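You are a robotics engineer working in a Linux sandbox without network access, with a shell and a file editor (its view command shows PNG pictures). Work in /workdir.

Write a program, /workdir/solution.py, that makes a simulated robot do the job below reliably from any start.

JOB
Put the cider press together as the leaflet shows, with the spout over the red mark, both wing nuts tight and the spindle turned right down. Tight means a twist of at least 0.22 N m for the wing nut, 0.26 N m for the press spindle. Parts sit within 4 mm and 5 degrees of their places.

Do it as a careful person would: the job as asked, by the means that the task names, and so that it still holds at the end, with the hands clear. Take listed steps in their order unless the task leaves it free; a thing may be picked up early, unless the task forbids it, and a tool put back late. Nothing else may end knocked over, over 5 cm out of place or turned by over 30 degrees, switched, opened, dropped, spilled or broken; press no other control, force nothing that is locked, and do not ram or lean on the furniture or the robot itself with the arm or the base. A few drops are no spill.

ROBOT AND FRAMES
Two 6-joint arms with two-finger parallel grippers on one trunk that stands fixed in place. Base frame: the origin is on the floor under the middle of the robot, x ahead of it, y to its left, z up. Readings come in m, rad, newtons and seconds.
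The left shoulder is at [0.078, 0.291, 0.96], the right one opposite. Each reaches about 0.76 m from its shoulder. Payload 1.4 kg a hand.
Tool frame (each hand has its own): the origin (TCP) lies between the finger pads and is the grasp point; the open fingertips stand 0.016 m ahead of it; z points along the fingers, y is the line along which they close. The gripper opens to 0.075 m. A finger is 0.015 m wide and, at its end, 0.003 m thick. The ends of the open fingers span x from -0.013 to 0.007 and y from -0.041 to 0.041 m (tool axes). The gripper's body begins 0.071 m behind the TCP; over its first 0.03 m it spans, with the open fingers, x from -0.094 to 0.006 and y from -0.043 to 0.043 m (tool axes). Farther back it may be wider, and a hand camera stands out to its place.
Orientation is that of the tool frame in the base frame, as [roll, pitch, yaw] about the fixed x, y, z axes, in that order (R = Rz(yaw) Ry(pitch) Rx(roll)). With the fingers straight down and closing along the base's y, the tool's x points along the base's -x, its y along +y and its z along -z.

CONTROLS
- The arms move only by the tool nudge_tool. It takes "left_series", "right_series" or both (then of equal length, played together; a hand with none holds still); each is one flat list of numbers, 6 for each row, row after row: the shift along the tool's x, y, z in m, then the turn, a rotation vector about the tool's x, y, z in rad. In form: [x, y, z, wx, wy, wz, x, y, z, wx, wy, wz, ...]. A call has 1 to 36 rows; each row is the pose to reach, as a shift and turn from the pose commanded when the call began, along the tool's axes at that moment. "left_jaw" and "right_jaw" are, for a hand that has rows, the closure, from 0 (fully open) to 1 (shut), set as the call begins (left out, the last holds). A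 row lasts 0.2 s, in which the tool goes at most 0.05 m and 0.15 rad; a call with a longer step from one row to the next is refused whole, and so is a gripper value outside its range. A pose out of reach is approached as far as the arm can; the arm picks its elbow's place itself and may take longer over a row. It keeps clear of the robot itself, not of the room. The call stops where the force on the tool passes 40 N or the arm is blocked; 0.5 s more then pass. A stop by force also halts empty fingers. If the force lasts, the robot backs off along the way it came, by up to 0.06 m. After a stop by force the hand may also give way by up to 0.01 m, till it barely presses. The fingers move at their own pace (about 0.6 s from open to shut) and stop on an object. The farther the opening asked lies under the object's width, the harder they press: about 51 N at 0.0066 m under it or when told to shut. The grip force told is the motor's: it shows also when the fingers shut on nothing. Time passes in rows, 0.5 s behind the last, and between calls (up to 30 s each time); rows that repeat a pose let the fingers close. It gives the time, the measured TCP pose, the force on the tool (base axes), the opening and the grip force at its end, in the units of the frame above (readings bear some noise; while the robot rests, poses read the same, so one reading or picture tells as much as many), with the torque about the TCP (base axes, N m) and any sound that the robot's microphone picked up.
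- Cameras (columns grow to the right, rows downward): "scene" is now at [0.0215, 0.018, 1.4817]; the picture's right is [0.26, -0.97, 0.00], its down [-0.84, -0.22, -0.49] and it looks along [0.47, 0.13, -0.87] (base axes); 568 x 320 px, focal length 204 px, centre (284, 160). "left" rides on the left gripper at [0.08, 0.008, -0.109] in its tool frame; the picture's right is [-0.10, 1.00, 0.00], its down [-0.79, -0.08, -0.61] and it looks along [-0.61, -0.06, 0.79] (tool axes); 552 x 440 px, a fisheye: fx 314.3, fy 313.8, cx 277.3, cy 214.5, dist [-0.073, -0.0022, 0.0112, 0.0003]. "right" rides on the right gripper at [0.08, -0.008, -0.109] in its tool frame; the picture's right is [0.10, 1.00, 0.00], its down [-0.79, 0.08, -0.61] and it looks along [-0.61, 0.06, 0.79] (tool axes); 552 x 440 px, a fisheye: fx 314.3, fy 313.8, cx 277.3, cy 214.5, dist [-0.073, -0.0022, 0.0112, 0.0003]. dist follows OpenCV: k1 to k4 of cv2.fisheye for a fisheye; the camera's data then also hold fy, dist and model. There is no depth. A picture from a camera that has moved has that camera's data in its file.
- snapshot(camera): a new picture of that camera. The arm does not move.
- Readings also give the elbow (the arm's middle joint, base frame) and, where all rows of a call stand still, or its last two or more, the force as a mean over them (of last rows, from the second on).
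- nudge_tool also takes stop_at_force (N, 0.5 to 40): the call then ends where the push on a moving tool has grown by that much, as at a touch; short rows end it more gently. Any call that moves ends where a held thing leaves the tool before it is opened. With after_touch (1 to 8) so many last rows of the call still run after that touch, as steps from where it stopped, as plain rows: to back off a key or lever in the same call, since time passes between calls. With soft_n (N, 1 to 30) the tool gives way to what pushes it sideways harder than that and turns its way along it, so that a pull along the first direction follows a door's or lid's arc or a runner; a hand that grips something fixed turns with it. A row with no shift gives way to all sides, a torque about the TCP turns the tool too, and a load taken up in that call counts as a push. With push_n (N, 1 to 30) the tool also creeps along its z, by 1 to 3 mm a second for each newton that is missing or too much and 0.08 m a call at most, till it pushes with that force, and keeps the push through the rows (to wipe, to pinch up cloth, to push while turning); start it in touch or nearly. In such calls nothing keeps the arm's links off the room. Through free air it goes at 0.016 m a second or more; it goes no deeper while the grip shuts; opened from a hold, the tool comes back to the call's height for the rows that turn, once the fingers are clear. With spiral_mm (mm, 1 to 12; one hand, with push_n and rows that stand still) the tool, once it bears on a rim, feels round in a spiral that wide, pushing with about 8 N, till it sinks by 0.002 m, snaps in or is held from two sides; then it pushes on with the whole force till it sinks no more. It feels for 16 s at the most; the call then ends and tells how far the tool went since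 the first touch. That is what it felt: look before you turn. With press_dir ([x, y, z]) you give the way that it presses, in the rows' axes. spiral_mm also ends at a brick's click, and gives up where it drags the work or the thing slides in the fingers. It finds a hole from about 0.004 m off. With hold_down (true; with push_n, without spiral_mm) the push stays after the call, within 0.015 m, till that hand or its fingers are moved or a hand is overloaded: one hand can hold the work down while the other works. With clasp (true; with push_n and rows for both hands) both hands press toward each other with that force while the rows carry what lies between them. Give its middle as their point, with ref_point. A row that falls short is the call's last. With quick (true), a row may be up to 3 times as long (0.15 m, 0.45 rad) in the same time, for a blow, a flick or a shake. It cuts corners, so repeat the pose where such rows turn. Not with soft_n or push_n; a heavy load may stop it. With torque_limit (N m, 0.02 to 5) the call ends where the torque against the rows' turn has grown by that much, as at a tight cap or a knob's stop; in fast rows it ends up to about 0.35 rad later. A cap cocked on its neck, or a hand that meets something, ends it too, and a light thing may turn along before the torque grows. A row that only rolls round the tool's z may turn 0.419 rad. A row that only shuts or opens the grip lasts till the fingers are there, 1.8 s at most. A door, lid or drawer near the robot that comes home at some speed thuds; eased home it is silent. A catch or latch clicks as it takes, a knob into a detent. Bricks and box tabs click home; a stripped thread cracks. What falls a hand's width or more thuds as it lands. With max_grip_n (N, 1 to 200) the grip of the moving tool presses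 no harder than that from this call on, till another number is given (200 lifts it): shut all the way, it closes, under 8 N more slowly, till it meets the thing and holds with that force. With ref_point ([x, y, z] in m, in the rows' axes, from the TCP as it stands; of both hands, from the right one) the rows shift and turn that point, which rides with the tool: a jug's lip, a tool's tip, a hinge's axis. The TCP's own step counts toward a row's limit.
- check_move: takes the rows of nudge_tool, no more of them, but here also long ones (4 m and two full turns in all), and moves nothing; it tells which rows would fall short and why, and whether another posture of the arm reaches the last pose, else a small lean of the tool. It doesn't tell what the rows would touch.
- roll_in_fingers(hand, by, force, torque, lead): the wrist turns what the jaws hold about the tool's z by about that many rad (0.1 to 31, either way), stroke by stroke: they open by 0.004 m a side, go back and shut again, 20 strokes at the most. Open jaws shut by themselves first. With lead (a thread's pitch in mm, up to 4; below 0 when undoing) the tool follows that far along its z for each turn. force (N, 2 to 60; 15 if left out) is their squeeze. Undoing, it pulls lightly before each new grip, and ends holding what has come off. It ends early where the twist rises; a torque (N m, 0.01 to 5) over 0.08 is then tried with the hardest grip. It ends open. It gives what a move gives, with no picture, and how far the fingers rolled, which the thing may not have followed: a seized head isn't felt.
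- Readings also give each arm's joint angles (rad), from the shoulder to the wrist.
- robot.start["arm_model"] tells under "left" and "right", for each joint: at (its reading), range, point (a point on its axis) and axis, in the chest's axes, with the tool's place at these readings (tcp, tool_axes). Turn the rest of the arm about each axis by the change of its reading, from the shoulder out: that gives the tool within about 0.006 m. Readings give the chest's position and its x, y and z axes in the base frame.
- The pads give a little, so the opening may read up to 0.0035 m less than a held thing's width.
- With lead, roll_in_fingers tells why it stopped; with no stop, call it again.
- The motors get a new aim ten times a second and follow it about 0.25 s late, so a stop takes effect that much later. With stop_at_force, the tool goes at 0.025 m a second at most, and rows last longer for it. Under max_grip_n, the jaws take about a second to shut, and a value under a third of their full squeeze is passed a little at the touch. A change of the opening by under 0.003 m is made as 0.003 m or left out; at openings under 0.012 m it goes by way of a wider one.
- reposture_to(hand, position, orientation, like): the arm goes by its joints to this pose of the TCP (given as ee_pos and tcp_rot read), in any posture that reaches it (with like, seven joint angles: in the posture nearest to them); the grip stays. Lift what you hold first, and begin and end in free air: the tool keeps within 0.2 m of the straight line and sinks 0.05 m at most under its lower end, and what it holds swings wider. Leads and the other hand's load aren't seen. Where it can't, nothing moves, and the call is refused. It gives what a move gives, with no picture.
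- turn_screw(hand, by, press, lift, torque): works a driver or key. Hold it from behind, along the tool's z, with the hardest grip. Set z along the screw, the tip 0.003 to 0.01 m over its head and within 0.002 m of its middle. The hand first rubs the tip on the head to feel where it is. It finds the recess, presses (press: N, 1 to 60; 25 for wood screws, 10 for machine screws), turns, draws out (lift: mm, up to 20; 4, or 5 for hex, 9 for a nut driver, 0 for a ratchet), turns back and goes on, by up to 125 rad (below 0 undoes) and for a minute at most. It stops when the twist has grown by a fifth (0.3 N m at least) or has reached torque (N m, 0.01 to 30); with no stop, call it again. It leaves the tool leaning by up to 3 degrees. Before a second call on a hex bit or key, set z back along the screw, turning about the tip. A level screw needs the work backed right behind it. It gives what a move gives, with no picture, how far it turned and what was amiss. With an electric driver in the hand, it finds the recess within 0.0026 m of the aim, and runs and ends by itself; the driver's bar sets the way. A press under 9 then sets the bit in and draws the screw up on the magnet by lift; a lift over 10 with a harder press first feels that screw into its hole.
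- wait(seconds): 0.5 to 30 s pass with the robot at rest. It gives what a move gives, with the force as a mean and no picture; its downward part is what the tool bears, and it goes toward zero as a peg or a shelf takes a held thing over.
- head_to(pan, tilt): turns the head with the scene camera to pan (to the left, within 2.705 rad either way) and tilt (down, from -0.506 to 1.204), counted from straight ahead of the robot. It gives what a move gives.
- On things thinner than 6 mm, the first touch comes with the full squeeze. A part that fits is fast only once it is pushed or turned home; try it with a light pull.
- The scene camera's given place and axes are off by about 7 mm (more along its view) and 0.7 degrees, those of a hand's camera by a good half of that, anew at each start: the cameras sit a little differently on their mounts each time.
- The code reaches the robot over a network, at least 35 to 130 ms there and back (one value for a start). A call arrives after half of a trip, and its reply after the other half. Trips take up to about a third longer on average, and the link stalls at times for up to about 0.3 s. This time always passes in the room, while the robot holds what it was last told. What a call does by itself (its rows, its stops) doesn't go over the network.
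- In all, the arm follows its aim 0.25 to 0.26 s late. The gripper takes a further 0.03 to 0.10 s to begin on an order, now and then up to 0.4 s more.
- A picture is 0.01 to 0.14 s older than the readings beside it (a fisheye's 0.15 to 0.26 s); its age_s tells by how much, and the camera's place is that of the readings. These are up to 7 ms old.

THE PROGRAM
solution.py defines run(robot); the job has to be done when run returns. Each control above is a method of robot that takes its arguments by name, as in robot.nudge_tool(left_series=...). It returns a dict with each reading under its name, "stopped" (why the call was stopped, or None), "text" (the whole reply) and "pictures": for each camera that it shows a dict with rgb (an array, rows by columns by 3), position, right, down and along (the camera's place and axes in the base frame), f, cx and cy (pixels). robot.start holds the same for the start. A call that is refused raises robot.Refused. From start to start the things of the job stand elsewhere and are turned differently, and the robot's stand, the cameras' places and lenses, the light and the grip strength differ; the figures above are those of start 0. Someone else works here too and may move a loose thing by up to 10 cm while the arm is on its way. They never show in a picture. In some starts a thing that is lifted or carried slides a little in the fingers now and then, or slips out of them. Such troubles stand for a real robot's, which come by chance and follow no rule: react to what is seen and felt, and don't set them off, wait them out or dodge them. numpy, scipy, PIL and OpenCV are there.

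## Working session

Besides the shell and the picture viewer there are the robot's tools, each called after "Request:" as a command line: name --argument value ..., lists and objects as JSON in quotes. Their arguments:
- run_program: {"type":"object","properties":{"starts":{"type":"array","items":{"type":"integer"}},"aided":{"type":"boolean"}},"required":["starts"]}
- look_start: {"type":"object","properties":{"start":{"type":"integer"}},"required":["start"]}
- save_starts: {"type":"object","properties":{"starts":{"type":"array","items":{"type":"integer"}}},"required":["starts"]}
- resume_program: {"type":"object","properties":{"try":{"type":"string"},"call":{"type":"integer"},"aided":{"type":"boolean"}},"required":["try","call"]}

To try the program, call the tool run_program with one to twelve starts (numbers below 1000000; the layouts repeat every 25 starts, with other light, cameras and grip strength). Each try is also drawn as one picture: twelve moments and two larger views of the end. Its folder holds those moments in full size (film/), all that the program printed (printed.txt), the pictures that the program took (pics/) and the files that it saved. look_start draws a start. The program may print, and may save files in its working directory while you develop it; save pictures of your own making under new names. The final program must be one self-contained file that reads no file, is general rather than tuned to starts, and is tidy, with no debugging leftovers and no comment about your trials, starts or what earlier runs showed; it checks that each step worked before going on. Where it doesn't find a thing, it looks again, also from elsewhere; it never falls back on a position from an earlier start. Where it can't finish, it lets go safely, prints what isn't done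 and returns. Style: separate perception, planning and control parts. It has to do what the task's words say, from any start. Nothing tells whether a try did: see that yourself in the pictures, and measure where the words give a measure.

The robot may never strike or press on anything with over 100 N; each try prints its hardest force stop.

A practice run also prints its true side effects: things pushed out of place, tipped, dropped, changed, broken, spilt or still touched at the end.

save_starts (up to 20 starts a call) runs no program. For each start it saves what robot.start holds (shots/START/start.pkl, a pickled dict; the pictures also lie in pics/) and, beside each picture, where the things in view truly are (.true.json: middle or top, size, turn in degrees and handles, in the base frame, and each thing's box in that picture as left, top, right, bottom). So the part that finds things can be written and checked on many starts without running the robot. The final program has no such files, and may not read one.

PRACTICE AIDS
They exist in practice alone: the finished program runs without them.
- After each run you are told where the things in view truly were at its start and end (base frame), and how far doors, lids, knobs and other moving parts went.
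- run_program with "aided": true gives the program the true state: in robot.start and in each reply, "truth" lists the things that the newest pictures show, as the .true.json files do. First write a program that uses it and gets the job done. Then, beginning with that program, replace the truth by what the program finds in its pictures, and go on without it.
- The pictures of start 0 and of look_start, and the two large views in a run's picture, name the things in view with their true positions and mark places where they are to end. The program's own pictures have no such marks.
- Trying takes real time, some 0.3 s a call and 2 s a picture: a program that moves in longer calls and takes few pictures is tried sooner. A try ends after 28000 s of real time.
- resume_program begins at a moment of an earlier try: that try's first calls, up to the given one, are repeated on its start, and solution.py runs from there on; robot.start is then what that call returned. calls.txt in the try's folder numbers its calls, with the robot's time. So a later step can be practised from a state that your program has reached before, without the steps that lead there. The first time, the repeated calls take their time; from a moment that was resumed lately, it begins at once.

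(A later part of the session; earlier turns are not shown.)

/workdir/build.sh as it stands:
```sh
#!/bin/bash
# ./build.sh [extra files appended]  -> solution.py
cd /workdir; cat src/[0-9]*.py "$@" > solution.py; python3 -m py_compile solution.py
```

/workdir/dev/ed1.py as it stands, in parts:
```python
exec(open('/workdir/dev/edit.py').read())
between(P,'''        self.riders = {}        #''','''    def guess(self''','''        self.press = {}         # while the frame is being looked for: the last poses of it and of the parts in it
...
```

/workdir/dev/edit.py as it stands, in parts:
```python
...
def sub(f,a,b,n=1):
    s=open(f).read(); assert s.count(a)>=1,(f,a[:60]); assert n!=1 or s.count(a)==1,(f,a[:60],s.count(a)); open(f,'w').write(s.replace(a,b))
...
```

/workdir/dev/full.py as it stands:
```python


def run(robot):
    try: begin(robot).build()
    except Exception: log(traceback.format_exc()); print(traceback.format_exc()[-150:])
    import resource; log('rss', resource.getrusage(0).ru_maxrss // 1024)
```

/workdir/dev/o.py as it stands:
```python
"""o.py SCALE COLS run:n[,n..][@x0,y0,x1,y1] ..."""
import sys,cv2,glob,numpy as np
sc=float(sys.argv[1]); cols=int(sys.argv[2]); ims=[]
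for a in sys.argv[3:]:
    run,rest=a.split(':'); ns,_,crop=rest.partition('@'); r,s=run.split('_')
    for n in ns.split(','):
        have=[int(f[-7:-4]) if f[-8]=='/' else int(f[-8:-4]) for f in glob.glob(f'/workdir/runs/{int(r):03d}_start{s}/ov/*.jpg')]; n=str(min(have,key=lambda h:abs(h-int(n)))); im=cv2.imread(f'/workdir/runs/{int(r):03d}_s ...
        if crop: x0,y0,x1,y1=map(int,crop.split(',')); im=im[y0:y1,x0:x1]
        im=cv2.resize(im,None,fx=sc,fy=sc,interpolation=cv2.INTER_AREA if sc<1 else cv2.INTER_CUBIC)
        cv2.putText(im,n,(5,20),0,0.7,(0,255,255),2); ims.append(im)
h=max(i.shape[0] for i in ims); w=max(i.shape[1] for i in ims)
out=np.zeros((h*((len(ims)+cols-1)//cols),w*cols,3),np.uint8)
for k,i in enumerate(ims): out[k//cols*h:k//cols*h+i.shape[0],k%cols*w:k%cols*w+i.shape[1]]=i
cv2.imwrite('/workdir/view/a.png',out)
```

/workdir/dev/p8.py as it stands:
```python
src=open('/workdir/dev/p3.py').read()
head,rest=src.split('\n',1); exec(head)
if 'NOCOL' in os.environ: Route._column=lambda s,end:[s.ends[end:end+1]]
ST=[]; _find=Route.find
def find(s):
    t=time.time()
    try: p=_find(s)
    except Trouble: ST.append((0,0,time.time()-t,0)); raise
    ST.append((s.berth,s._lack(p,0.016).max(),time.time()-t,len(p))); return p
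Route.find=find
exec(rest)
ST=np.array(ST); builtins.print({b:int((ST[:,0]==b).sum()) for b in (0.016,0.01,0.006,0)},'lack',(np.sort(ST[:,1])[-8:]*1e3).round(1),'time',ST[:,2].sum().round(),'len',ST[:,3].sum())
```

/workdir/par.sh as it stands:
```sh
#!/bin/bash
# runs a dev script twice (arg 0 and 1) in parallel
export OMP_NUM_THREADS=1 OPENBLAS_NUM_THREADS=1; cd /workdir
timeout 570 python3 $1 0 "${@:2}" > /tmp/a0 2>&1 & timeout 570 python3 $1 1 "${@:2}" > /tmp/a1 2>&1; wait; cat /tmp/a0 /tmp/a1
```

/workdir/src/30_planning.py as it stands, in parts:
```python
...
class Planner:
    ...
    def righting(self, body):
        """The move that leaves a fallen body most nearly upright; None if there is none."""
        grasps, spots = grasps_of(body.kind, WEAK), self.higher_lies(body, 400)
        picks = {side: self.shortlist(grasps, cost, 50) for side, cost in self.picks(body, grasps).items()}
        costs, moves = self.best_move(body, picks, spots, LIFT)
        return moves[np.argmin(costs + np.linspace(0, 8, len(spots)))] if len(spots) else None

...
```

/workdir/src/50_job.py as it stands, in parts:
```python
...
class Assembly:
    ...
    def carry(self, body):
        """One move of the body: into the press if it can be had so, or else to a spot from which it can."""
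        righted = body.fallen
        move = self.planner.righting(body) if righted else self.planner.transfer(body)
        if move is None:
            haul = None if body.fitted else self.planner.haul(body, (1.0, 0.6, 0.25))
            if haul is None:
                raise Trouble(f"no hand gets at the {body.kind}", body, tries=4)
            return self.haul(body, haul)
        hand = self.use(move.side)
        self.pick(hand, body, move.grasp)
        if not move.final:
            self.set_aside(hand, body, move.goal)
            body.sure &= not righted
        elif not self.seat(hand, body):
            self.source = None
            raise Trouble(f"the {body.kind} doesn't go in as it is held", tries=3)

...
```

Request:
run_program --starts '[26,34,40]' --aided true

```text
start 26: the program ran to its end; ended at 853 s after 383 calls; force stops 0; side effects: none; picture: runs/048_start26/film.png
truly, at the start (base frame, m): press frame middle [0.4, 0.233, 0.844], turned -88.0 degrees; juice pan middle [0.351, 0.551, 0.752], turned 26.0 degrees; basket of apple pulp middle [0.593, 0.341, 0.785], turned 11.0 degrees; half-round board middle [0.243, 0.014, 0.756], turned -16.0 degrees; half-round board middle [0.28, -0.145, 0.756], turned -128.0 degrees; press block middle [0.43, -0.074, 0.751], turned -56.0 degrees; thrust pad middle [0.459, -0.157, 0.751], turned 153.0 degrees; cross beam middle [0.44, 0.012, 0.749], turned 3.0 degrees; wing nut middle [0.283, -0.292, 0.75], turned -16.0 degrees; wing nut middle [0.521, -0.135, 0.75], turned -60.0 degrees; press spindle middle [0.639, -0.005, 0.752], turned -119.0 degrees
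truly, at the end (base frame, m): press frame middle [0.4, 0.233, 0.844], turned -88.0 degrees; juice pan middle [0.351, 0.551, 0.752], turned 26.0 degrees; basket of apple pulp middle [0.593, 0.341, 0.785], turned 11.0 degrees; half-round board middle [0.243, 0.014, 0.756], turned -16.0 degrees; half-round board middle [0.28, -0.145, 0.756], turned -128.0 degrees; press block middle [0.384, -0.144, 0.751], turned -4.0 degrees; thrust pad middle [0.47, -0.203, 0.755], turned 30.0 degrees; cross beam middle [0.42, 0.012, 0.749], turned 27.0 degrees; wing nut middle [0.521, -0.135, 0.75], turned -60.0 degrees; press spindle middle [0.639, -0.005, 0.752], turned -119.0 degrees; spindle rest middle [0.558, 0.115, 0.757], turned -90.0 degrees; leaflet middle [0.769, -0.12, 0.873], turned -92.0 degrees

start 34: the program ran to its end; ended at 1212 s after 539 calls; force stops 0; side effects: none; picture: runs/048_start34/film.png
truly, at the start (base frame, m): press frame middle [0.386, 0.227, 0.844], turned -86.0 degrees; juice pan middle [0.404, 0.579, 0.752], turned -143.0 degrees; basket of apple pulp middle [0.639, 0.429, 0.785], turned -125.0 degrees; half-round board middle [0.27, -0.171, 0.756], turned -107.0 degrees; half-round board middle [0.432, -0.1, 0.756], turned -167.0 degrees; press block middle [0.589, -0.065, 0.751], turned -178.0 degrees; thrust pad middle [0.247, -0.006, 0.751], turned -142.0 degrees; cross beam middle [0.416, 0.007, 0.749], turned 4.0 degrees; wing nut middle [0.477, -0.267, 0.75], turned 103.0 degrees; wing nut middle [0.329, -0.081, 0.75], turned -110.0 degrees; press spindle middle [0.596, 0.034, 0.751], turned 78.0 degrees; spindle rest middle [0.558, 0.115, 0.757], turned -90.0 degrees
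truly, at the end (base frame, m): press frame middle [0.386, 0.227, 0.844], turned -86.0 degrees; juice pan middle [0.404, 0.579, 0.752], turned -143.0 degrees; basket of apple pulp middle [0.639, 0.429, 0.785], turned -125.0 degrees; half-round board middle [0.27, -0.171, 0.756], turned -107.0 degrees; half-round board middle [0.432, -0.1, 0.756], turned -167.0 degrees; press block middle [0.357, 0.45, 0.751], turned 68.0 degrees; thrust pad middle [0.424, -0.035, 0.751], turned -55.0 degrees; cross beam middle [0.434, 0.029, 0.749], turned -23.0 degrees; wing nut middle [0.477, -0.267, 0.75], turned 103.0 degrees; wing nut middle [0.329, -0.081, 0.75], turned -110.0 degrees; press spindle middle [0.597, 0.037, 0.751], turned 78.0 degrees; spindle rest middle [0.558, 0.115, 0.757], turned -90.0 degrees; leaflet middle [0.769, -0.073, 0.873], turned -90.0 degrees

start 40: the program ran to its end; ended at 679 s after 313 calls; force stops 0; side effects: none; picture: runs/048_start40/film.png
truly, at the start (base frame, m): press frame middle [0.465, 0.189, 0.844], turned -92.0 degrees; juice pan middle [0.359, 0.472, 0.752], turned 77.0 degrees; basket of apple pulp middle [0.556, 0.434, 0.785], turned -7.0 degrees; half-round board middle [0.324, -0.085, 0.756], turned 129.0 degrees; half-round board middle [0.449, -0.076, 0.756], turned -142.0 degrees; press block middle [0.554, -0.205, 0.751], turned -93.0 degrees; thrust pad middle [0.557, -0.095, 0.751], turned -169.0 degrees; cross beam middle [0.485, 0.017, 0.749], turned 0.0 degrees; wing nut middle [0.401, -0.228, 0.75], turned -25.0 degrees; wing nut middle [0.47, -0.211, 0.75], turned -113.0 degrees; press spindle middle [0.65, 0.274, 0.751], turned 56.0 degrees; spindle rest middle [0.608, 0.115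, 0.757], turned -90.0 degrees
truly, at the end (base frame, m): press frame middle [0.465, 0.189, 0.844], turned -92.0 degrees; juice pan middle [0.359, 0.472, 0.752], turned 77.0 degrees; basket of apple pulp middle [0.556, 0.434, 0.785], turned -7.0 degrees; half-round board middle [0.324, -0.085, 0.756], turned 129.0 degrees; half-round board middle [0.449, -0.076, 0.756], turned -142.0 degrees; press block middle [0.584, -0.146, 0.751], turned -139.0 degrees; thrust pad middle [0.491, -0.15, 0.751], turned -140.0 degrees; cross beam middle [0.476, 0.015, 0.749], turned -15.0 degrees; wing nut middle [0.401, -0.228, 0.75], turned -25.0 degrees; wing nut middle [0.47, -0.211, 0.75], turned -113.0 degrees; press spindle middle [0.65, 0.274, 0.751], turned 56.0 degrees; spindle rest middle [0.608, 0.115, 0.757], turned -90.0 degrees; leaflet middle [0.797, -0.046, 0.873], turned -88.0 degrees
```

```bash
cd /workdir && for s in 26 34 40; do echo == $s; grep -v "^#\|^  see\|saved\|survey" runs/048_start$s/log.txt | cut -c1-120 | awk '/search/{n++; next} {if(n)printf "[%d views] ", n; n=0; print}'; done
```

```text
== 26
[14 views] > righting block from 179 NONE 
> haul block r w44 lean 17 c0.7 drag [0.5 6.8 0. ] 6.8 (9s)
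> haul block [302.4  20.2  22.2] yaw -141 tilt 179.8 TRUE [302  20   0] yaw 39 tilt 0 
> righting block from 180 r w44 lean 37 to 90 
> let_go block [319.5  62.   36.7] yaw 109 tilt 89.8 TRUE [308  60  25] yaw -71 tilt 0 
[2 views] > righting block from 90 r w44 lean 30 to 44 
> let_go block [351.6 -12.3  18.4] yaw 48 tilt 48.5 TRUE [353 -13   0] yaw 48 tilt 0 
[2 views] SHOW block 97 TRUE [353 -13   0] yaw 48 tilt 0
[2 views] > righting block from 180 r w44 lean 45 to 90 
> let_go block [371.  -50.   36.5] yaw 140 tilt 89.6 TRUE [378 -40  25] yaw 140 tilt 0 
[11 views] > righting block from 90 r w44 lean 30 to 30 
> let_go block [400.  -26.1  15. ] yaw 86 tilt 21.3  
[2 views] > righting block from 179 r w44 lean 46 to 90 
> let_go block [401.5 176.5  37.2] yaw -110 tilt 90.2 TRUE [390 181  25] yaw 71 tilt 0 
[4 views] > righting block from 90 r w44 lean 15 to 55 
!! let_go: the block isn't where it should be
PRINT Trying again: the block isn't where it should be.
[2 views] SHOW block 218 TRUE [376 -29   0] yaw 84 tilt 0
> righting pad from 180 r w30 lean 45 to 90 
> let_go pad [510.2  16.8  24.9] yaw 105 tilt 91.6 TRUE [495  13   4] yaw 105 tilt 0 
> righting pad from 91 NONE 
> haul pad r w30 lean 4 c0.2 hop [39.9 30.9  0. ] -1.0 (10s)
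> haul pad [477.3  59.   17.6] yaw 105 tilt 91.0 TRUE [465  57   4] yaw 105 tilt 0 
> righting pad from 91 NONE 
> haul pad r w30 lean 2 c0.3 drag [ 6.1 -8.7  0. ] 4.7 (9s)
> haul pad [481.7  73.1  17.6] yaw 110 tilt 90.8 TRUE [471  71   4] yaw 110 tilt 0 
> righting pad from 91 NONE 
> haul pad r w30 lean 5 c0.3 drag [-4.9  7.6  0. ] 10.7 (9s)
> haul pad [475.4  72.3  17.5] yaw 121 tilt 90.9 TRUE [465  68   4] yaw 120 tilt 0 
> righting pad from 91 NONE 
> haul pad r w30 lean 1 c0.4 hop [-39.9  25.    0. ] -2.2 (9s)
> haul pad [471.1  74.4  17.5] yaw 123 tilt 90.9 TRUE [461  69   4] yaw 124 tilt 0 
> righting pad from 91 NONE 
> haul pad r w30 lean 1 c0.3 drag [-14.8  23.7   0. ] -4.4 (9s)
> haul pad [448.8  59.5  17.4] yaw 119 tilt 90.9 TRUE [438  55   4] yaw 118 tilt 0 
SHOW pad 299 TRUE [438  55   4] yaw 118 tilt 0
> righting beam from 180 NONE 
> haul beam l w32 lean 12 c0.8 hop [-15.1  16.3   0. ] -5.3 (5s)
> haul beam [205.8  15.5  18.5] yaw -94 tilt 179.9 TRUE [205  16   0] yaw 86 tilt 0 
> righting beam from 180 NONE 
> haul beam r w32 lean 6 c0.8 hop [5.4 1.8 0. ] -3.7 (5s)
> haul beam [206.   20.3  18.5] yaw -98 tilt 179.9 TRUE [205  21   0] yaw 82 tilt 0 
> righting beam from 180 NONE 
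> haul beam l w32 lean 17 c0.7 hop [-10.6 -15.    0. ] 14.8 (5s)
> haul beam [219.    6.7  18.6] yaw -83 tilt 179.6 TRUE [217   7   0] yaw 97 tilt 0 
> righting beam from 180 NONE 
> haul beam r w32 lean 6 c0.7 drag [-1.6 -1.6  0. ] 18.5 (5s)
> haul beam [220.6   7.5  18.5] yaw -67 tilt 179.7 TRUE [218  10   0] yaw 113 tilt 0 
> righting beam from 180 NONE 
> haul beam r w32 lean 6 c0.7 drag [-10.6 -13.    0. ] 1.9 (5s)
> haul beam [228.8  -1.1  18.5] yaw -68 tilt 179.6 TRUE [226   2   0] yaw 112 tilt 0 
> righting beam from 180 NONE 
> haul beam r w32 lean 4 c0.7 hop [8.8 4.8 0. ] 3.2 (5s)
> haul beam [223.7   9.7  18.5] yaw -65 tilt 179.6 TRUE [222  12   0] yaw 115 tilt 0 
SHOW beam 383 TRUE [222  12   0] yaw 115 tilt 0
== 34
[11 views] > righting block from 180 r w44 lean 38 to 90 
> let_go block [304.  157.9  35.6] yaw -120 tilt 90.3 TRUE [297 163  25] yaw 59 tilt 0 
[3 views] > righting block from 90 r w44 lean 45 to 30 
!! let_go: the block isn't where it should be
PRINT Trying again: the block isn't where it should be.
[2 views] > righting block from 180 NONE 
> haul block r w44 lean 9 c0.6 hop [-1.  29.5  0. ] -37.7 (8s)
> haul block [381.6 -31.8  21.4] yaw 137 tilt 179.8 TRUE [381 -34   0] yaw -43 tilt 0 
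> righting block from 180 l w44 lean 45 to 90 
> let_go block [-66.7 159.8  38.9] yaw 67 tilt 89.7 TRUE [-78 163  25] yaw -113 tilt 0 
[4 views] > righting block from 90 l w44 lean 37 to 30 
> let_go block [-59.1 139.4  15.1] yaw 102 tilt 29.7 TRUE [-56 139   0] yaw -79 tilt 0 
[2 views] > righting block from 180 l w44 lean 45 to 90 
> let_go block [-183.6   67.3   36.5] yaw 113 tilt 90.6 TRUE [-173   71   25] yaw 113 tilt 0 
[3 views] > righting block from 90 l w44 lean 23 to 44 
> let_go block [-13.9 166.1  23.6] yaw -98 tilt 52.9 TRUE [-16 167   0] yaw -99 tilt 0 
[2 views] SHOW block 198 TRUE [-16 167   0] yaw -99 tilt 0
[2 views] > righting block from 180 NONE 
> haul block l w44 lean 3 c0.7 hop [0.2 1.6 0. ] 3.4 (4s)
> haul block [-18.9 168.7  22. ] yaw -97 tilt 179.7 TRUE [-18 168   0] yaw -97 tilt 0 
> righting block from 180 NONE 
> haul block l w44 lean 6 c0.7 hop [-17.4 -38.3   0. ] -13.7 (4s)
> haul block [ 17.2 148.   21.9] yaw -109 tilt 179.8  
> righting block from 180 NONE 
> haul block l w44 lean 4 c0.6 hop [ 0.2 -1.2  0. ] -7.5 (5s)
> haul block [ 16.6 146.7  21.8] yaw -116 tilt 179.9 TRUE [ 17 146   0] yaw -116 tilt 0 
> righting block from 180 NONE 
> haul block l w44 lean 5 c0.7 hop [-16.1  52.5   0. ] 5.5 (4s)
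> haul block [-36.8 133.3  21.8] yaw -108 tilt 179.9  
> righting block from 180 NONE 
> haul block l w44 lean 3 c0.7 hop [3.7 8.3 0. ] -11.2 (4s)
> haul block [-43.8 139.9  21.8] yaw -117 tilt 179.9  
> righting block from 180 NONE 
> haul block l w44 lean 0 c0.6 hop [ 13.  -17.3   0. ] 36.6 (5s)
> haul block [-26.5 151.5  21.8] yaw -79 tilt 179.9  
> righting block from 180 l w44 lean 45 to 90 
> let_go block [402.4  25.9  35.6] yaw 64 tilt 89.5 TRUE [411  20  25] yaw 64 tilt 0 
[2 views] > righting block from 90 l w44 lean 53 to 30 
!! let_go: the block isn't where it should be
PRINT Trying again: the block isn't where it should be.
[2 views] > righting block from 179 l w44 lean 36 to 90 
> let_go block [-169.5  149.5   38.4] yaw 67 tilt 89.6 TRUE [-179  154   25] yaw -113 tilt 0 
[2 views] > righting block from 90 l w44 lean 15 to 55 
!! let_go: the block isn't where it should be
PRINT Trying again: the block isn't where it should be.
[3 views] SHOW block 378 TRUE [-224  -13    0] yaw 154 tilt 0
> righting pad from 180 NONE 
> haul pad l w30 lean 2 c0.7 drag [ 49.4 -56.2   0. ] 12.3 (5s)
> haul pad [ 282.  -109.4   24.1] yaw 160 tilt 179.9 TRUE [ 283 -110    0] yaw -44 tilt 0 
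> righting pad from 180 NONE 
> haul pad r w30 lean 11 c0.7 hop [ 33.7 106.9   0. ] -1.2 (5s)
> haul pad [176.7 -64.9  24.2] yaw 159 tilt 179.9 TRUE [175 -65   0] yaw -45 tilt 0 
> righting pad from 180 NONE 
> haul pad l w30 lean 2 c0.7 hop [ 48.6 -95.9   0. ] 60.6 (6s)
> haul pad [280.  -26.   24.2] yaw -139 tilt 179.7 TRUE [279 -26   0] yaw 15 tilt 0 
> righting pad from 180 NONE 
> haul pad r w30 lean 1 c0.7 drag [45.3  1.   0. ] -8.8 (5s)
> haul pad [282.   21.5  24.3] yaw -147 tilt 179.9 TRUE [279  21   0] yaw 7 tilt 0 
> righting pad from 180 NONE 
> haul pad r w30 lean 4 c0.7 hop [ 9.1 -0.7  0. ] -17.1 (5s)
> haul pad [281.7  33.4  24.3] yaw -164 tilt 179.6 TRUE [280  32   0] yaw -10 tilt 0 
> righting pad from 180 NONE 
> haul pad r w30 lean 8 c0.7 drag [-13.2  14.9   0. ] 41.4 (5s)
> haul pad [263.9  21.1  24.2] yaw -123 tilt 179.8 TRUE [264  20   0] yaw 31 tilt 0 
SHOW pad 458 TRUE [264  20   0] yaw 31 tilt 0
> righting beam from 180 NONE 
> haul beam l w32 lean 30 c1.0 hop [ 8.8 13.8  0. ] 2.4 (5s)
> haul beam [209.   22.2  18.1] yaw -90 tilt 179.5 TRUE [208  24   0] yaw 90 tilt 0 
> righting beam from 179 NONE 
> haul beam l w32 lean 3 c0.7 drag [ 1.8 -3.1  0. ] 0.7 (5s)
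> haul beam [210.   23.1  18.1] yaw -90 tilt 179.3 TRUE [209  24   0] yaw 90 tilt 0 
> righting beam from 179 NONE 
> haul beam r w32 lean 17 c0.7 hop [-1.5  6.5  0. ] -4.5 (5s)
> haul beam [205.9  22.2  18.2] yaw -96 tilt 179.7 TRUE [205  23   0] yaw 84 tilt 0 
> righting beam from 180 NONE 
> haul beam l w32 lean 3 c0.6 drag [ 1.1 -1.7  0. ] -22.2 (4s)
> haul beam [206.3  23.6  18.2] yaw -118 tilt 179.7 TRUE [206  25   0] yaw 62 tilt 0 
> righting beam from 180 NONE 
> haul beam r w32 lean 8 c0.7 hop [ 7.  -2.9  0. ] 15.4 (4s)
> haul beam [210.7  31.3  18.2] yaw -103 tilt 180.0 TRUE [210  31   0] yaw 77 tilt 0 
> righting beam from 180 NONE 
> haul beam r w32 lean 11 c0.7 hop [0.9 9.9 0. ] -13.4 (5s)
> haul beam [201.7  34.   18.3] yaw -117 tilt 179.9 TRUE [201  34   0] yaw 63 tilt 0 
SHOW beam 539 TRUE [201  34   0] yaw 63 tilt 0
== 40
[10 views] > righting block from 180 r w44 lean 38 to 90 
> let_go block [381.4  89.6  38.7] yaw -60 tilt 88.9 TRUE [393  94  25] yaw 119 tilt 0 
[4 views] > righting block from 90 r w44 lean 23 to 44 
> let_go block [331.  -53.2  29.1] yaw 120 tilt 52.8 TRUE [334 -56   0] yaw 120 tilt 0 
[2 views] SHOW block 87 TRUE [334 -56   0] yaw 120 tilt 0
[2 views] > righting block from 179 l w44 lean 36 to 90 
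> let_go block [-178.6  -98.7   36. ] yaw 145 tilt 90.1 TRUE [-172  -89   25] yaw -35 tilt 0 
[4 views] > righting block from 90 l w22 lean 15 to 30 
!! let_go: the block isn't where it should be
PRINT Trying again: the block isn't where it should be.
[2 views] SHOW block 147 TRUE [331 131   0] yaw -47 tilt 0
> righting pad from 180 NONE 
> haul pad r w30 lean 5 c0.6 hop [-61.6 -63.2   0. ] -10.9 (4s)
> haul pad [346.   43.4  23.6] yaw 160 tilt 179.6 TRUE [345  42   0] yaw -88 tilt 0 
> righting pad from 180 NONE 
> haul pad r w30 lean 1 c0.7 drag [-17.8  42.8   0. ] 18.9 (5s)
> haul pad [305.2  25.3  23.6] yaw 179 tilt 179.6 TRUE [304  25   0] yaw -69 tilt 0 
> righting pad from 180 NONE 
> haul pad r w30 lean 0 c0.7 hop [  2.6 -10.    0. ] -3.8 (6s)
> haul pad [312.5  27.6  23.6] yaw 175 tilt 179.8 TRUE [313  28   0] yaw -73 tilt 0 
> righting pad from 180 NONE 
> haul pad r w30 lean 3 c0.7 hop [  8.  -28.3   0. ] 10.3 (5s)
> haul pad [339.6  37.9  23.6] yaw -174 tilt 179.7 TRUE [338  38   0] yaw -60 tilt 0 
> righting pad from 180 NONE 
> haul pad r w30 lean 3 c0.6 drag [-3.1 -5.3  0. ] 18.9 (5s)
> haul pad [342.9  38.1  23.6] yaw -156 tilt 179.7 TRUE [342  38   0] yaw -42 tilt 0 
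> righting pad from 180 NONE 
> haul pad r w30 lean 1 c0.7 drag [-1.6  5.   0. ] -5.2 (5s)
> haul pad [338.7  38.8  23.6] yaw -160 tilt 179.9 TRUE [338  38   0] yaw -48 tilt 0 
SHOW pad 229 TRUE [338  38   0] yaw -48 tilt 0
> righting beam from 180 NONE 
> haul beam l w32 lean 16 c0.7 hop [-14.1  -8.8   0. ] -16.4 (5s)
> haul beam [177.9  11.6  17.9] yaw 78 tilt 179.9 TRUE [178  11   0] yaw 78 tilt 0 
> righting beam from 180 NONE 
> haul beam l w32 lean 12 c0.7 drag [10.6  1.5  0. ] 12.9 (5s)
> haul beam [178.2  20.8  17.9] yaw 91 tilt 179.2 TRUE [178  21   0] yaw 91 tilt 0 
> righting beam from 179 NONE 
> haul beam r w32 lean 15 c0.8 drag [-5.   0.8  0. ] 3.2 (5s)
> hemmed yes 
> haul beam [179.6  19.4  17.9] yaw 90 tilt 179.8 TRUE [179  20   0] yaw 90 tilt 0 
> righting beam from 180 NONE 
> haul beam r w32 lean 13 c0.7 hop [ 2.7 -3.3  0. ] -8.1 (5s)
> haul beam [182.2  21.   17.9] yaw 83 tilt 179.8 TRUE [182  21   0] yaw 83 tilt 0 
> righting beam from 180 NONE 
> haul beam l w32 lean 14 c0.8 hop [3.9 6.5 0. ] -3.8 (5s)
> haul beam [174.8  25.2  18. ] yaw 80 tilt 179.8 TRUE [175  26   0] yaw 80 tilt 0 
> righting beam from 180 NONE 
> haul beam l w32 lean 12 c0.7 hop [-11.3  -0.2   0. ] -4.8 (5s)
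> haul beam [173.5  16.6  18. ] yaw 77 tilt 179.7 TRUE [174  17   0] yaw 77 tilt 0 
> hemmed yes 
SHOW beam 313 TRUE [174  17   0] yaw 77 tilt 0
```

```bash
cd /workdir && python dev/o.py 0.45 4 48_26:97,218,299 48_34:198,378 48_40:87,147
```

```text
(no output)
```

View /workdir/view/a.png

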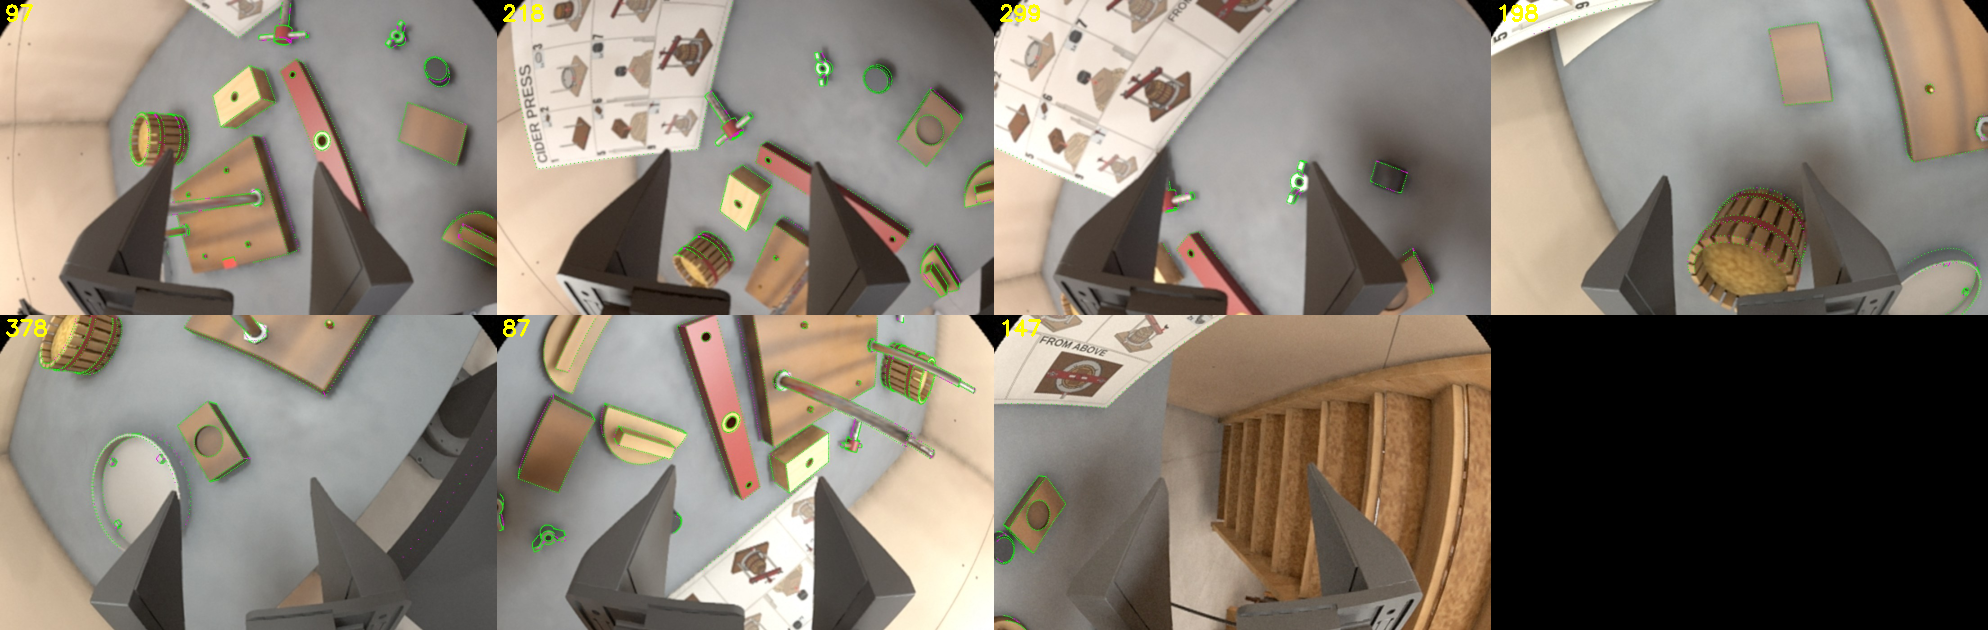

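```bash
cd /workdir && cat > /tmp/e1.py <<'E'
exec(open('/workdir/dev/edit.py').read())
sub(J,'''        righted = body.fallen
        move = self.planner.righting(body) if righted else''','''        was_fallen = body.fallen
        move = self.planner.righting(body) if was_fallen else''')
sub(J,'''            body.sure &= not righted
''','''            body.sure &= body.fallen == was_fallen      # once it is righted, it is looked at afresh
''')
E
python /tmp/e1.py
timeout 200 ./par.sh dev/p8.py 5 18 | cut -c1-250; ./build.sh dev/hooks.py dev/full.py; cp -r src old/src_049
```

```text
5 pan l38|bas l30|boa r22|boa r30|blo l0|pad l15|bea l30|nut r22|nut r38|spi Hlspw14c1.3^14/-4 Hlspw14c1.0_5/55 Hlspw14c0.9_13/41 l2(18s) 35s sim 344s
rss 205
{0.016: 35, 0.01: 0, 0.006: 0, 0: 0} lack [-1.  -0.9 -0.8 -0.4 -0.3 -0.3 -0.2 -0. ] time 12.0 len 4556.0
18 pan l22(8s)|bas l23|boa l22|boa r22|blo Hrblw44c1.2^4/13 r23|pad r22|bea r30|nut r22|nut l45|spi Hlspw9c2.7^12/43 l39 33s sim 331s
rss 205
{0.016: 31, 0.01: 1, 0.006: 0, 0: 0} lack [-1.1 -1.1 -0.9 -0.6 -0.5 -0.3 -0.   0.5] time 18.0 len 4310.0
```

Request:
run_program --starts '[305,268,269,292,297,298,161,207,221,219]' --aided true

```text
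start 305: the program ran to its end; ended at 1596 s after 779 calls; force stops 0; side effects: none; picture: runs/049_start305/film.png
truly, at the start (base frame, m): press frame middle [0.4, 0.097, 0.844], turned -4.0 degrees; juice pan middle [0.39, 0.39, 0.752], turned -133.0 degrees; basket of apple pulp middle [0.645, 0.229, 0.785], turned -106.0 degrees; half-round board middle [0.603, -0.206, 0.756], turned 119.0 degrees; half-round board middle [0.505, -0.186, 0.756], turned -105.0 degrees; press block middle [0.316, -0.142, 0.751], turned -51.0 degrees; thrust pad middle [0.345, -0.052, 0.751], turned 50.0 degrees; cross beam middle [0.515, -0.077, 0.749], turned -2.0 degrees; wing nut middle [0.418, -0.215, 0.75], turned -144.0 degrees; wing nut middle [0.357, -0.288, 0.75], turned -158.0 degrees; press spindle middle [0.631, 0.084, 0.751], turned 63.0 degrees; spindle rest middle [0.599, 0.015, 0.757], turned -98.0 degrees
truly, at the end (base frame, m): press frame middle [0.4, 0.097, 0.844], turned -4.0 degrees; juice pan middle [0.399, 0.081, 0.778], turned -4.0 degrees; basket of apple pulp middle [0.4, 0.097, 0.815], turned -142.0 degrees; half-round board middle [0.399, 0.073, 0.858], turned 175.0 degrees; press block middle [0.4, 0.099, 0.885], turned -2.0 degrees; thrust pad middle [0.401, 0.098, 0.901], turned 60.0 degrees; cross beam middle [0.399, 0.097, 0.931], turned -4.0 degrees; wing nut middle [0.298, 0.104, 0.95], turned -4.0 degrees; wing nut middle [0.502, 0.09, 0.95], turned -110.0 degrees; press spindle middle [0.399, 0.097, 0.954], turned -162.0 degrees
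The press is put together, and both nuts and the spindle are tight.

start 268: the program ran to its end; ended at 1911 s after 972 calls; force stops 0; side effects: none; picture: runs/049_start268/film.png
truly, at the start (base frame, m): press frame middle [0.467, 0.029, 0.844], turned -90.0 degrees; juice pan middle [0.393, 0.326, 0.752], turned -157.0 degrees; basket of apple pulp middle [0.617, 0.292, 0.785], turned -36.0 degrees; half-round board middle [0.311, -0.084, 0.756], turned -98.0 degrees; half-round board middle [0.533, -0.383, 0.756], turned 165.0 degrees; press block middle [0.631, -0.302, 0.751], turned 6.0 degrees; thrust pad middle [0.491, -0.259, 0.751], turned -68.0 degrees; cross beam middle [0.497, -0.16, 0.749], turned -4.0 degrees; wing nut middle [0.343, -0.355, 0.75], turned 144.0 degrees; wing nut middle [0.436, -0.223, 0.75], turned 58.0 degrees; press spindle middle [0.625, 0.062, 0.751], turned 142.0 degrees; spindle rest middle [0.608, -0.035, 0.757], turned -90.0 degrees
truly, at the end (base frame, m): press frame middle [0.467, 0.029, 0.844], turned -90.0 degrees; juice pan middle [0.449, 0.029, 0.778], turned -90.0 degrees; basket of apple pulp middle [0.467, 0.028, 0.815], turned -53.0 degrees; half-round board middle [0.49, 0.029, 0.858], turned -92.0 degrees; half-round board middle [0.442, 0.027, 0.858], turned 89.0 degrees; press block middle [0.466, 0.03, 0.885], turned 92.0 degrees; thrust pad middle [0.467, 0.03, 0.901], turned -61.0 degrees; cross beam middle [0.467, 0.029, 0.931], turned 90.0 degrees; wing nut middle [0.467, -0.073, 0.95], turned 161.0 degrees; wing nut middle [0.468, 0.131, 0.95], turned 88.0 degrees; press spindle middle [0.467, 0.029, 0.954], turned -48.0 degrees
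The press is put together, and both nuts and the spindle are tight.

start 269: the program ran to its end; ended at 1757 s after 887 calls; force stops 0; side effects: none; picture: runs/049_start269/film.png
truly, at the start (base frame, m): press frame middle [0.398, 0.204, 0.844], turned 5.0 degrees; juice pan middle [0.416, 0.451, 0.752], turned -162.0 degrees; basket of apple pulp middle [0.647, 0.342, 0.785], turned -160.0 degrees; half-round board middle [0.305, 0.041, 0.756], turned 21.0 degrees; half-round board middle [0.527, -0.259, 0.756], turned 22.0 degrees; press block middle [0.454, -0.027, 0.751], turned -86.0 degrees; thrust pad middle [0.335, -0.163, 0.751], turned -167.0 degrees; cross beam middle [0.731, 0.159, 0.749], turned -174.0 degrees; wing nut middle [0.291, -0.233, 0.75], turned -14.0 degrees; wing nut middle [0.508, -0.119, 0.75], turned 11.0 degrees; press spindle middle [0.675, 0.066, 0.781], turned -89.0 degrees
truly, at the end (base frame, m): press frame middle [0.398, 0.204, 0.844], turned 5.0 degrees; juice pan middle [0.399, 0.188, 0.778], turned 5.0 degrees; basket of apple pulp middle [0.398, 0.204, 0.815], turned 170.0 degrees; half-round board middle [0.395, 0.229, 0.858], turned 4.0 degrees; half-round board middle [0.401, 0.18, 0.858], turned -174.0 degrees; press block middle [0.396, 0.205, 0.885], turned -173.0 degrees; thrust pad middle [0.398, 0.204, 0.901], turned -164.0 degrees; cross beam middle [0.398, 0.203, 0.931], turned -175.0 degrees; wing nut middle [0.5, 0.213, 0.95], turned -85.0 degrees; wing nut middle [0.296, 0.195, 0.95], turned -12.0 degrees; press spindle middle [0.398, 0.203, 0.954], turned 15.0 degrees
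The press is put together, and both nuts and the spindle are tight.

start 292: the program ran to its end; ended at 1760 s after 911 calls; force stops 0; side effects: none; picture: runs/049_start292/film.png
truly, at the start (base frame, m): press frame middle [0.47, 0.136, 0.844], turned -91.0 degrees; juice pan middle [0.441, 0.454, 0.752], turned -139.0 degrees; basket of apple pulp middle [0.731, 0.381, 0.785], turned -85.0 degrees; half-round board middle [0.302, 0.08, 0.756], turned 83.0 degrees; half-round board middle [0.32, -0.118, 0.756], turned -178.0 degrees; press block middle [0.635, -0.207, 0.751], turned -63.0 degrees; thrust pad middle [0.608, -0.129, 0.751], turned 23.0 degrees; cross beam middle [0.485, -0.033, 0.749], turned 0.0 degrees; wing nut middle [0.522, -0.275, 0.75], turned 178.0 degrees; wing nut middle [0.343, -0.205, 0.75], turned -42.0 degrees; press spindle middle [0.445, -0.11, 0.751], turned 176.0 degrees; spindle rest middle [0.608, 0.065, 0.757], turned -90.0 degrees
truly, at the end (base frame, m): press frame middle [0.47, 0.136, 0.844], turned -91.0 degrees; juice pan middle [0.455, 0.137, 0.778], turned -91.0 degrees; basket of apple pulp middle [0.469, 0.136, 0.815], turned -150.0 degrees; half-round board middle [0.493, 0.137, 0.858], turned -91.0 degrees; half-round board middle [0.445, 0.135, 0.858], turned 90.0 degrees; press block middle [0.47, 0.137, 0.885], turned -90.0 degrees; thrust pad middle [0.471, 0.135, 0.901], turned 27.0 degrees; cross beam middle [0.469, 0.137, 0.931], turned -91.0 degrees; wing nut middle [0.472, 0.238, 0.95], turned -91.0 degrees; wing nut middle [0.468, 0.034, 0.95], turned -31.0 degrees; press spindle middle [0.469, 0.137, 0.954], turned -54.0 degrees
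The press is put together, and both nuts and the spindle are tight.

start 297: the program ran to its end; ended at 2006 s after 980 calls; force stops 0; side effects: none; picture: runs/049_start297/film.png
truly, at the start (base frame, m): press frame middle [0.46, 0.16, 0.844], turned -91.0 degrees; juice pan middle [0.438, 0.423, 0.752], turned -82.0 degrees; basket of apple pulp middle [0.645, 0.261, 0.785], turned 30.0 degrees; half-round board middle [0.583, -0.309, 0.756], turned -56.0 degrees; half-round board middle [0.635, -0.163, 0.756], turned 1.0 degrees; press block middle [0.299, 0.034, 0.751], turned -67.0 degrees; thrust pad middle [0.336, -0.348, 0.751], turned -118.0 degrees; cross beam middle [0.471, -0.062, 0.749], turned 12.0 degrees; wing nut middle [0.374, -0.213, 0.75], turned -161.0 degrees; wing nut middle [0.379, -0.16, 0.75], turned -123.0 degrees; press spindle middle [0.641, 0.122, 0.751], turned 99.0 degrees; spindle rest middle [0.635, 0.067, 0.757], turned -79.0 degrees
truly, at the end (base frame, m): press frame middle [0.46, 0.16, 0.844], turned -91.0 degrees; juice pan middle [0.444, 0.16, 0.778], turned -92.0 degrees; basket of apple pulp middle [0.46, 0.161, 0.815], turned 15.0 degrees; half-round board middle [0.484, 0.161, 0.858], turned -92.0 degrees; half-round board middle [0.436, 0.16, 0.858], turned 89.0 degrees; press block middle [0.459, 0.161, 0.885], turned -89.0 degrees; thrust pad middle [0.46, 0.161, 0.901], turned 80.0 degrees; cross beam middle [0.46, 0.161, 0.931], turned -92.0 degrees; wing nut middle [0.462, 0.262, 0.95], turned -75.0 degrees; wing nut middle [0.457, 0.058, 0.95], turned -161.0 degrees; press spindle middle [0.46, 0.161, 0.954], turned -27.0 degrees
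The press is put together, and both nuts and the spindle are tight.

start 298: the program ran to its end; ended at 1959 s after 1045 calls; force stops 0; side effects: none; picture: runs/049_start298/film.png
truly, at the start (base frame, m): press frame middle [0.463, 0.13, 0.844], turned -93.0 degrees; juice pan middle [0.407, 0.439, 0.752], turned -127.0 degrees; basket of apple pulp middle [0.712, 0.209, 0.785], turned 134.0 degrees; half-round board middle [0.382, -0.114, 0.756], turned -3.0 degrees; half-round board middle [0.316, 0.242, 0.756], turned -114.0 degrees; press block middle [0.641, -0.26, 0.751], turned 169.0 degrees; thrust pad middle [0.405, -0.19, 0.751], turned 41.0 degrees; cross beam middle [0.409, -0.05, 0.749], turned 0.0 degrees; wing nut middle [0.571, -0.206, 0.75], turned -82.0 degrees; wing nut middle [0.541, -0.317, 0.75], turned 131.0 degrees; press spindle middle [0.624, -0.07, 0.751], turned -124.0 degrees; spindle rest middle [0.608, 0.065, 0.757], turned -90.0 degrees
truly, at the end (base frame, m): press frame middle [0.463, 0.13, 0.844], turned -93.0 degrees; juice pan middle [0.447, 0.131, 0.778], turned -92.0 degrees; basket of apple pulp middle [0.462, 0.13, 0.815], turned 130.0 degrees; half-round board middle [0.438, 0.13, 0.858], turned 87.0 degrees; half-round board middle [0.486, 0.13, 0.858], turned -92.0 degrees; press block middle [0.463, 0.131, 0.885], turned 89.0 degrees; thrust pad middle [0.463, 0.13, 0.901], turned 53.0 degrees; cross beam middle [0.462, 0.131, 0.931], turned -93.0 degrees; wing nut middle [0.468, 0.232, 0.95], turned -78.0 degrees; wing nut middle [0.458, 0.028, 0.95], turned 130.0 degrees; press spindle middle [0.462, 0.131, 0.954], turned 20.0 degrees
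The press is put together, and both nuts and the spindle are tight.

start 161: the program ran to its end; ended at 1967 s after 998 calls; force stops 0; side effects: none; picture: runs/049_start161/film.png
truly, at the start (base frame, m): press frame middle [0.49, 0.092, 0.844], turned -93.0 degrees; juice pan middle [0.373, 0.41, 0.752], turned -19.0 degrees; basket of apple pulp middle [0.57, 0.326, 0.785], turned 12.0 degrees; half-round board middle [0.518, -0.335, 0.756], turned -172.0 degrees; half-round board middle [0.334, -0.079, 0.756], turned -67.0 degrees; press block middle [0.335, 0.033, 0.751], turned 99.0 degrees; thrust pad middle [0.346, -0.282, 0.751], turned 94.0 degrees; cross beam middle [0.526, -0.106, 0.749], turned 169.0 degrees; wing nut middle [0.507, -0.256, 0.75], turned 44.0 degrees; wing nut middle [0.67, -0.324, 0.75], turned -42.0 degrees; press spindle middle [0.685, 0.095, 0.751], turned 96.0 degrees
truly, at the end (base frame, m): press frame middle [0.49, 0.092, 0.844], turned -93.0 degrees; juice pan middle [0.475, 0.092, 0.778], turned -93.0 degrees; basket of apple pulp middle [0.49, 0.092, 0.815], turned -35.0 degrees; half-round board middle [0.465, 0.091, 0.858], turned 89.0 degrees; half-round board middle [0.514, 0.091, 0.858], turned -94.0 degrees; press block middle [0.49, 0.093, 0.885], turned 89.0 degrees; thrust pad middle [0.491, 0.093, 0.901], turned 91.0 degrees; cross beam middle [0.49, 0.091, 0.931], turned 87.0 degrees; wing nut middle [0.485, -0.01, 0.95], turned 146.0 degrees; wing nut middle [0.496, 0.194, 0.95], turned 87.0 degrees; press spindle middle [0.49, 0.091, 0.954], turned -58.0 degrees; padded jacket on a hanger middle [-0.231, -0.599, 1.097], turned 178.0 degrees
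The press is put together, and both nuts and the spindle are tight.

start 207: the program ran to its end; ended at 1751 s after 871 calls; force stops 0; side effects: none; picture: runs/049_start207/film.png
truly, at the start (base frame, m): press frame middle [0.399, 0.202, 0.844], turned -90.0 degrees; juice pan middle [0.295, 0.47, 0.752], turned -164.0 degrees; basket of apple pulp middle [0.502, 0.472, 0.785], turned 79.0 degrees; half-round board middle [0.328, -0.089, 0.756], turned -93.0 degrees; half-round board middle [0.55, -0.105, 0.756], turned -175.0 degrees; press block middle [0.425, -0.052, 0.751], turned -67.0 degrees; thrust pad middle [0.448, 0.046, 0.751], turned 0.0 degrees; cross beam middle [0.249, -0.056, 0.749], turned 80.0 degrees; wing nut middle [0.281, -0.226, 0.75], turned -115.0 degrees; wing nut middle [0.488, -0.258, 0.75], turned 119.0 degrees; press spindle middle [0.619, 0.063, 0.751], turned -12.0 degrees; spindle rest middle [0.558, 0.115, 0.757], turned -90.0 degrees
truly, at the end (base frame, m): press frame middle [0.399, 0.202, 0.844], turned -90.0 degrees; juice pan middle [0.382, 0.203, 0.778], turned -90.0 degrees; basket of apple pulp middle [0.398, 0.203, 0.815], turned 13.0 degrees; half-round board middle [0.422, 0.204, 0.858], turned -91.0 degrees; half-round board middle [0.375, 0.202, 0.858], turned 90.0 degrees; press block middle [0.397, 0.204, 0.885], turned -88.0 degrees; thrust pad middle [0.398, 0.205, 0.901], turned 12.0 degrees; cross beam middle [0.398, 0.203, 0.931], turned 90.0 degrees; wing nut middle [0.399, 0.1, 0.95], turned -152.0 degrees; wing nut middle [0.399, 0.304, 0.95], turned -93.0 degrees; press spindle middle [0.398, 0.203, 0.954], turned 20.0 degrees
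The press is put together, and both nuts and the spindle are tight.

start 221: the program ran to its end; ended at 1676 s after 836 calls; force stops 0; side effects: none; picture: runs/049_start221/film.png
truly, at the start (base frame, m): press frame middle [0.461, 0.074, 0.844], turned -91.0 degrees; juice pan middle [0.411, 0.329, 0.752], turned -84.0 degrees; basket of apple pulp middle [0.655, 0.267, 0.785], turned -54.0 degrees; half-round board middle [0.427, -0.296, 0.756], turned -134.0 degrees; half-round board middle [0.581, -0.238, 0.756], turned -25.0 degrees; press block middle [0.56, -0.386, 0.751], turned -97.0 degrees; thrust pad middle [0.332, -0.106, 0.751], turned 51.0 degrees; cross beam middle [0.531, -0.137, 0.749], turned 6.0 degrees; wing nut middle [0.323, -0.317, 0.75], turned -24.0 degrees; wing nut middle [0.502, -0.316, 0.75], turned 89.0 degrees; press spindle middle [0.62, 0.094, 0.751], turned 146.0 degrees
truly, at the end (base frame, m): press frame middle [0.461, 0.074, 0.844], turned -91.0 degrees; juice pan middle [0.445, 0.075, 0.778], turned -90.0 degrees; basket of apple pulp middle [0.46, 0.075, 0.815], turned -81.0 degrees; half-round board middle [0.485, 0.074, 0.858], turned -92.0 degrees; half-round board middle [0.437, 0.074, 0.858], turned 89.0 degrees; press block middle [0.462, 0.075, 0.885], turned -89.0 degrees; thrust pad middle [0.461, 0.074, 0.901], turned 62.0 degrees; cross beam middle [0.461, 0.075, 0.931], turned 90.0 degrees; wing nut middle [0.462, 0.176, 0.95], turned 87.0 degrees; wing nut middle [0.459, -0.028, 0.95], turned 147.0 degrees; press spindle middle [0.461, 0.075, 0.954], turned -57.0 degrees
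The press is put together, and both nuts and the spindle are tight.

start 219: the program ran to its end; ended at 1786 s after 877 calls; force stops 0; side effects: none; picture: runs/049_start219/film.png
truly, at the start (base frame, m): press frame middle [0.398, 0.204, 0.844], turned 5.0 degrees; juice pan middle [0.416, 0.451, 0.752], turned -162.0 degrees; basket of apple pulp middle [0.647, 0.342, 0.785], turned -160.0 degrees; half-round board middle [0.305, 0.041, 0.756], turned 21.0 degrees; half-round board middle [0.527, -0.259, 0.756], turned 22.0 degrees; press block middle [0.454, -0.027, 0.751], turned -86.0 degrees; thrust pad middle [0.335, -0.163, 0.751], turned -167.0 degrees; cross beam middle [0.731, 0.159, 0.749], turned -174.0 degrees; wing nut middle [0.291, -0.233, 0.75], turned -14.0 degrees; wing nut middle [0.508, -0.119, 0.75], turned 11.0 degrees; press spindle middle [0.675, 0.066, 0.781], turned -89.0 degrees
truly, at the end (base frame, m): press frame middle [0.398, 0.204, 0.844], turned 5.0 degrees; juice pan middle [0.399, 0.188, 0.778], turned 5.0 degrees; basket of apple pulp middle [0.399, 0.204, 0.815], turned -120.0 degrees; half-round board middle [0.402, 0.18, 0.858], turned -174.0 degrees; half-round board middle [0.396, 0.228, 0.858], turned 4.0 degrees; press block middle [0.398, 0.205, 0.885], turned -173.0 degrees; thrust pad middle [0.397, 0.204, 0.901], turned -177.0 degrees; cross beam middle [0.397, 0.204, 0.931], turned -175.0 degrees; wing nut middle [0.296, 0.195, 0.95], turned 32.0 degrees; wing nut middle [0.5, 0.213, 0.95], turned 92.0 degrees; press spindle middle [0.397, 0.204, 0.954], turned -151.0 degrees
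The press is put together, and both nuts and the spindle are tight.
```

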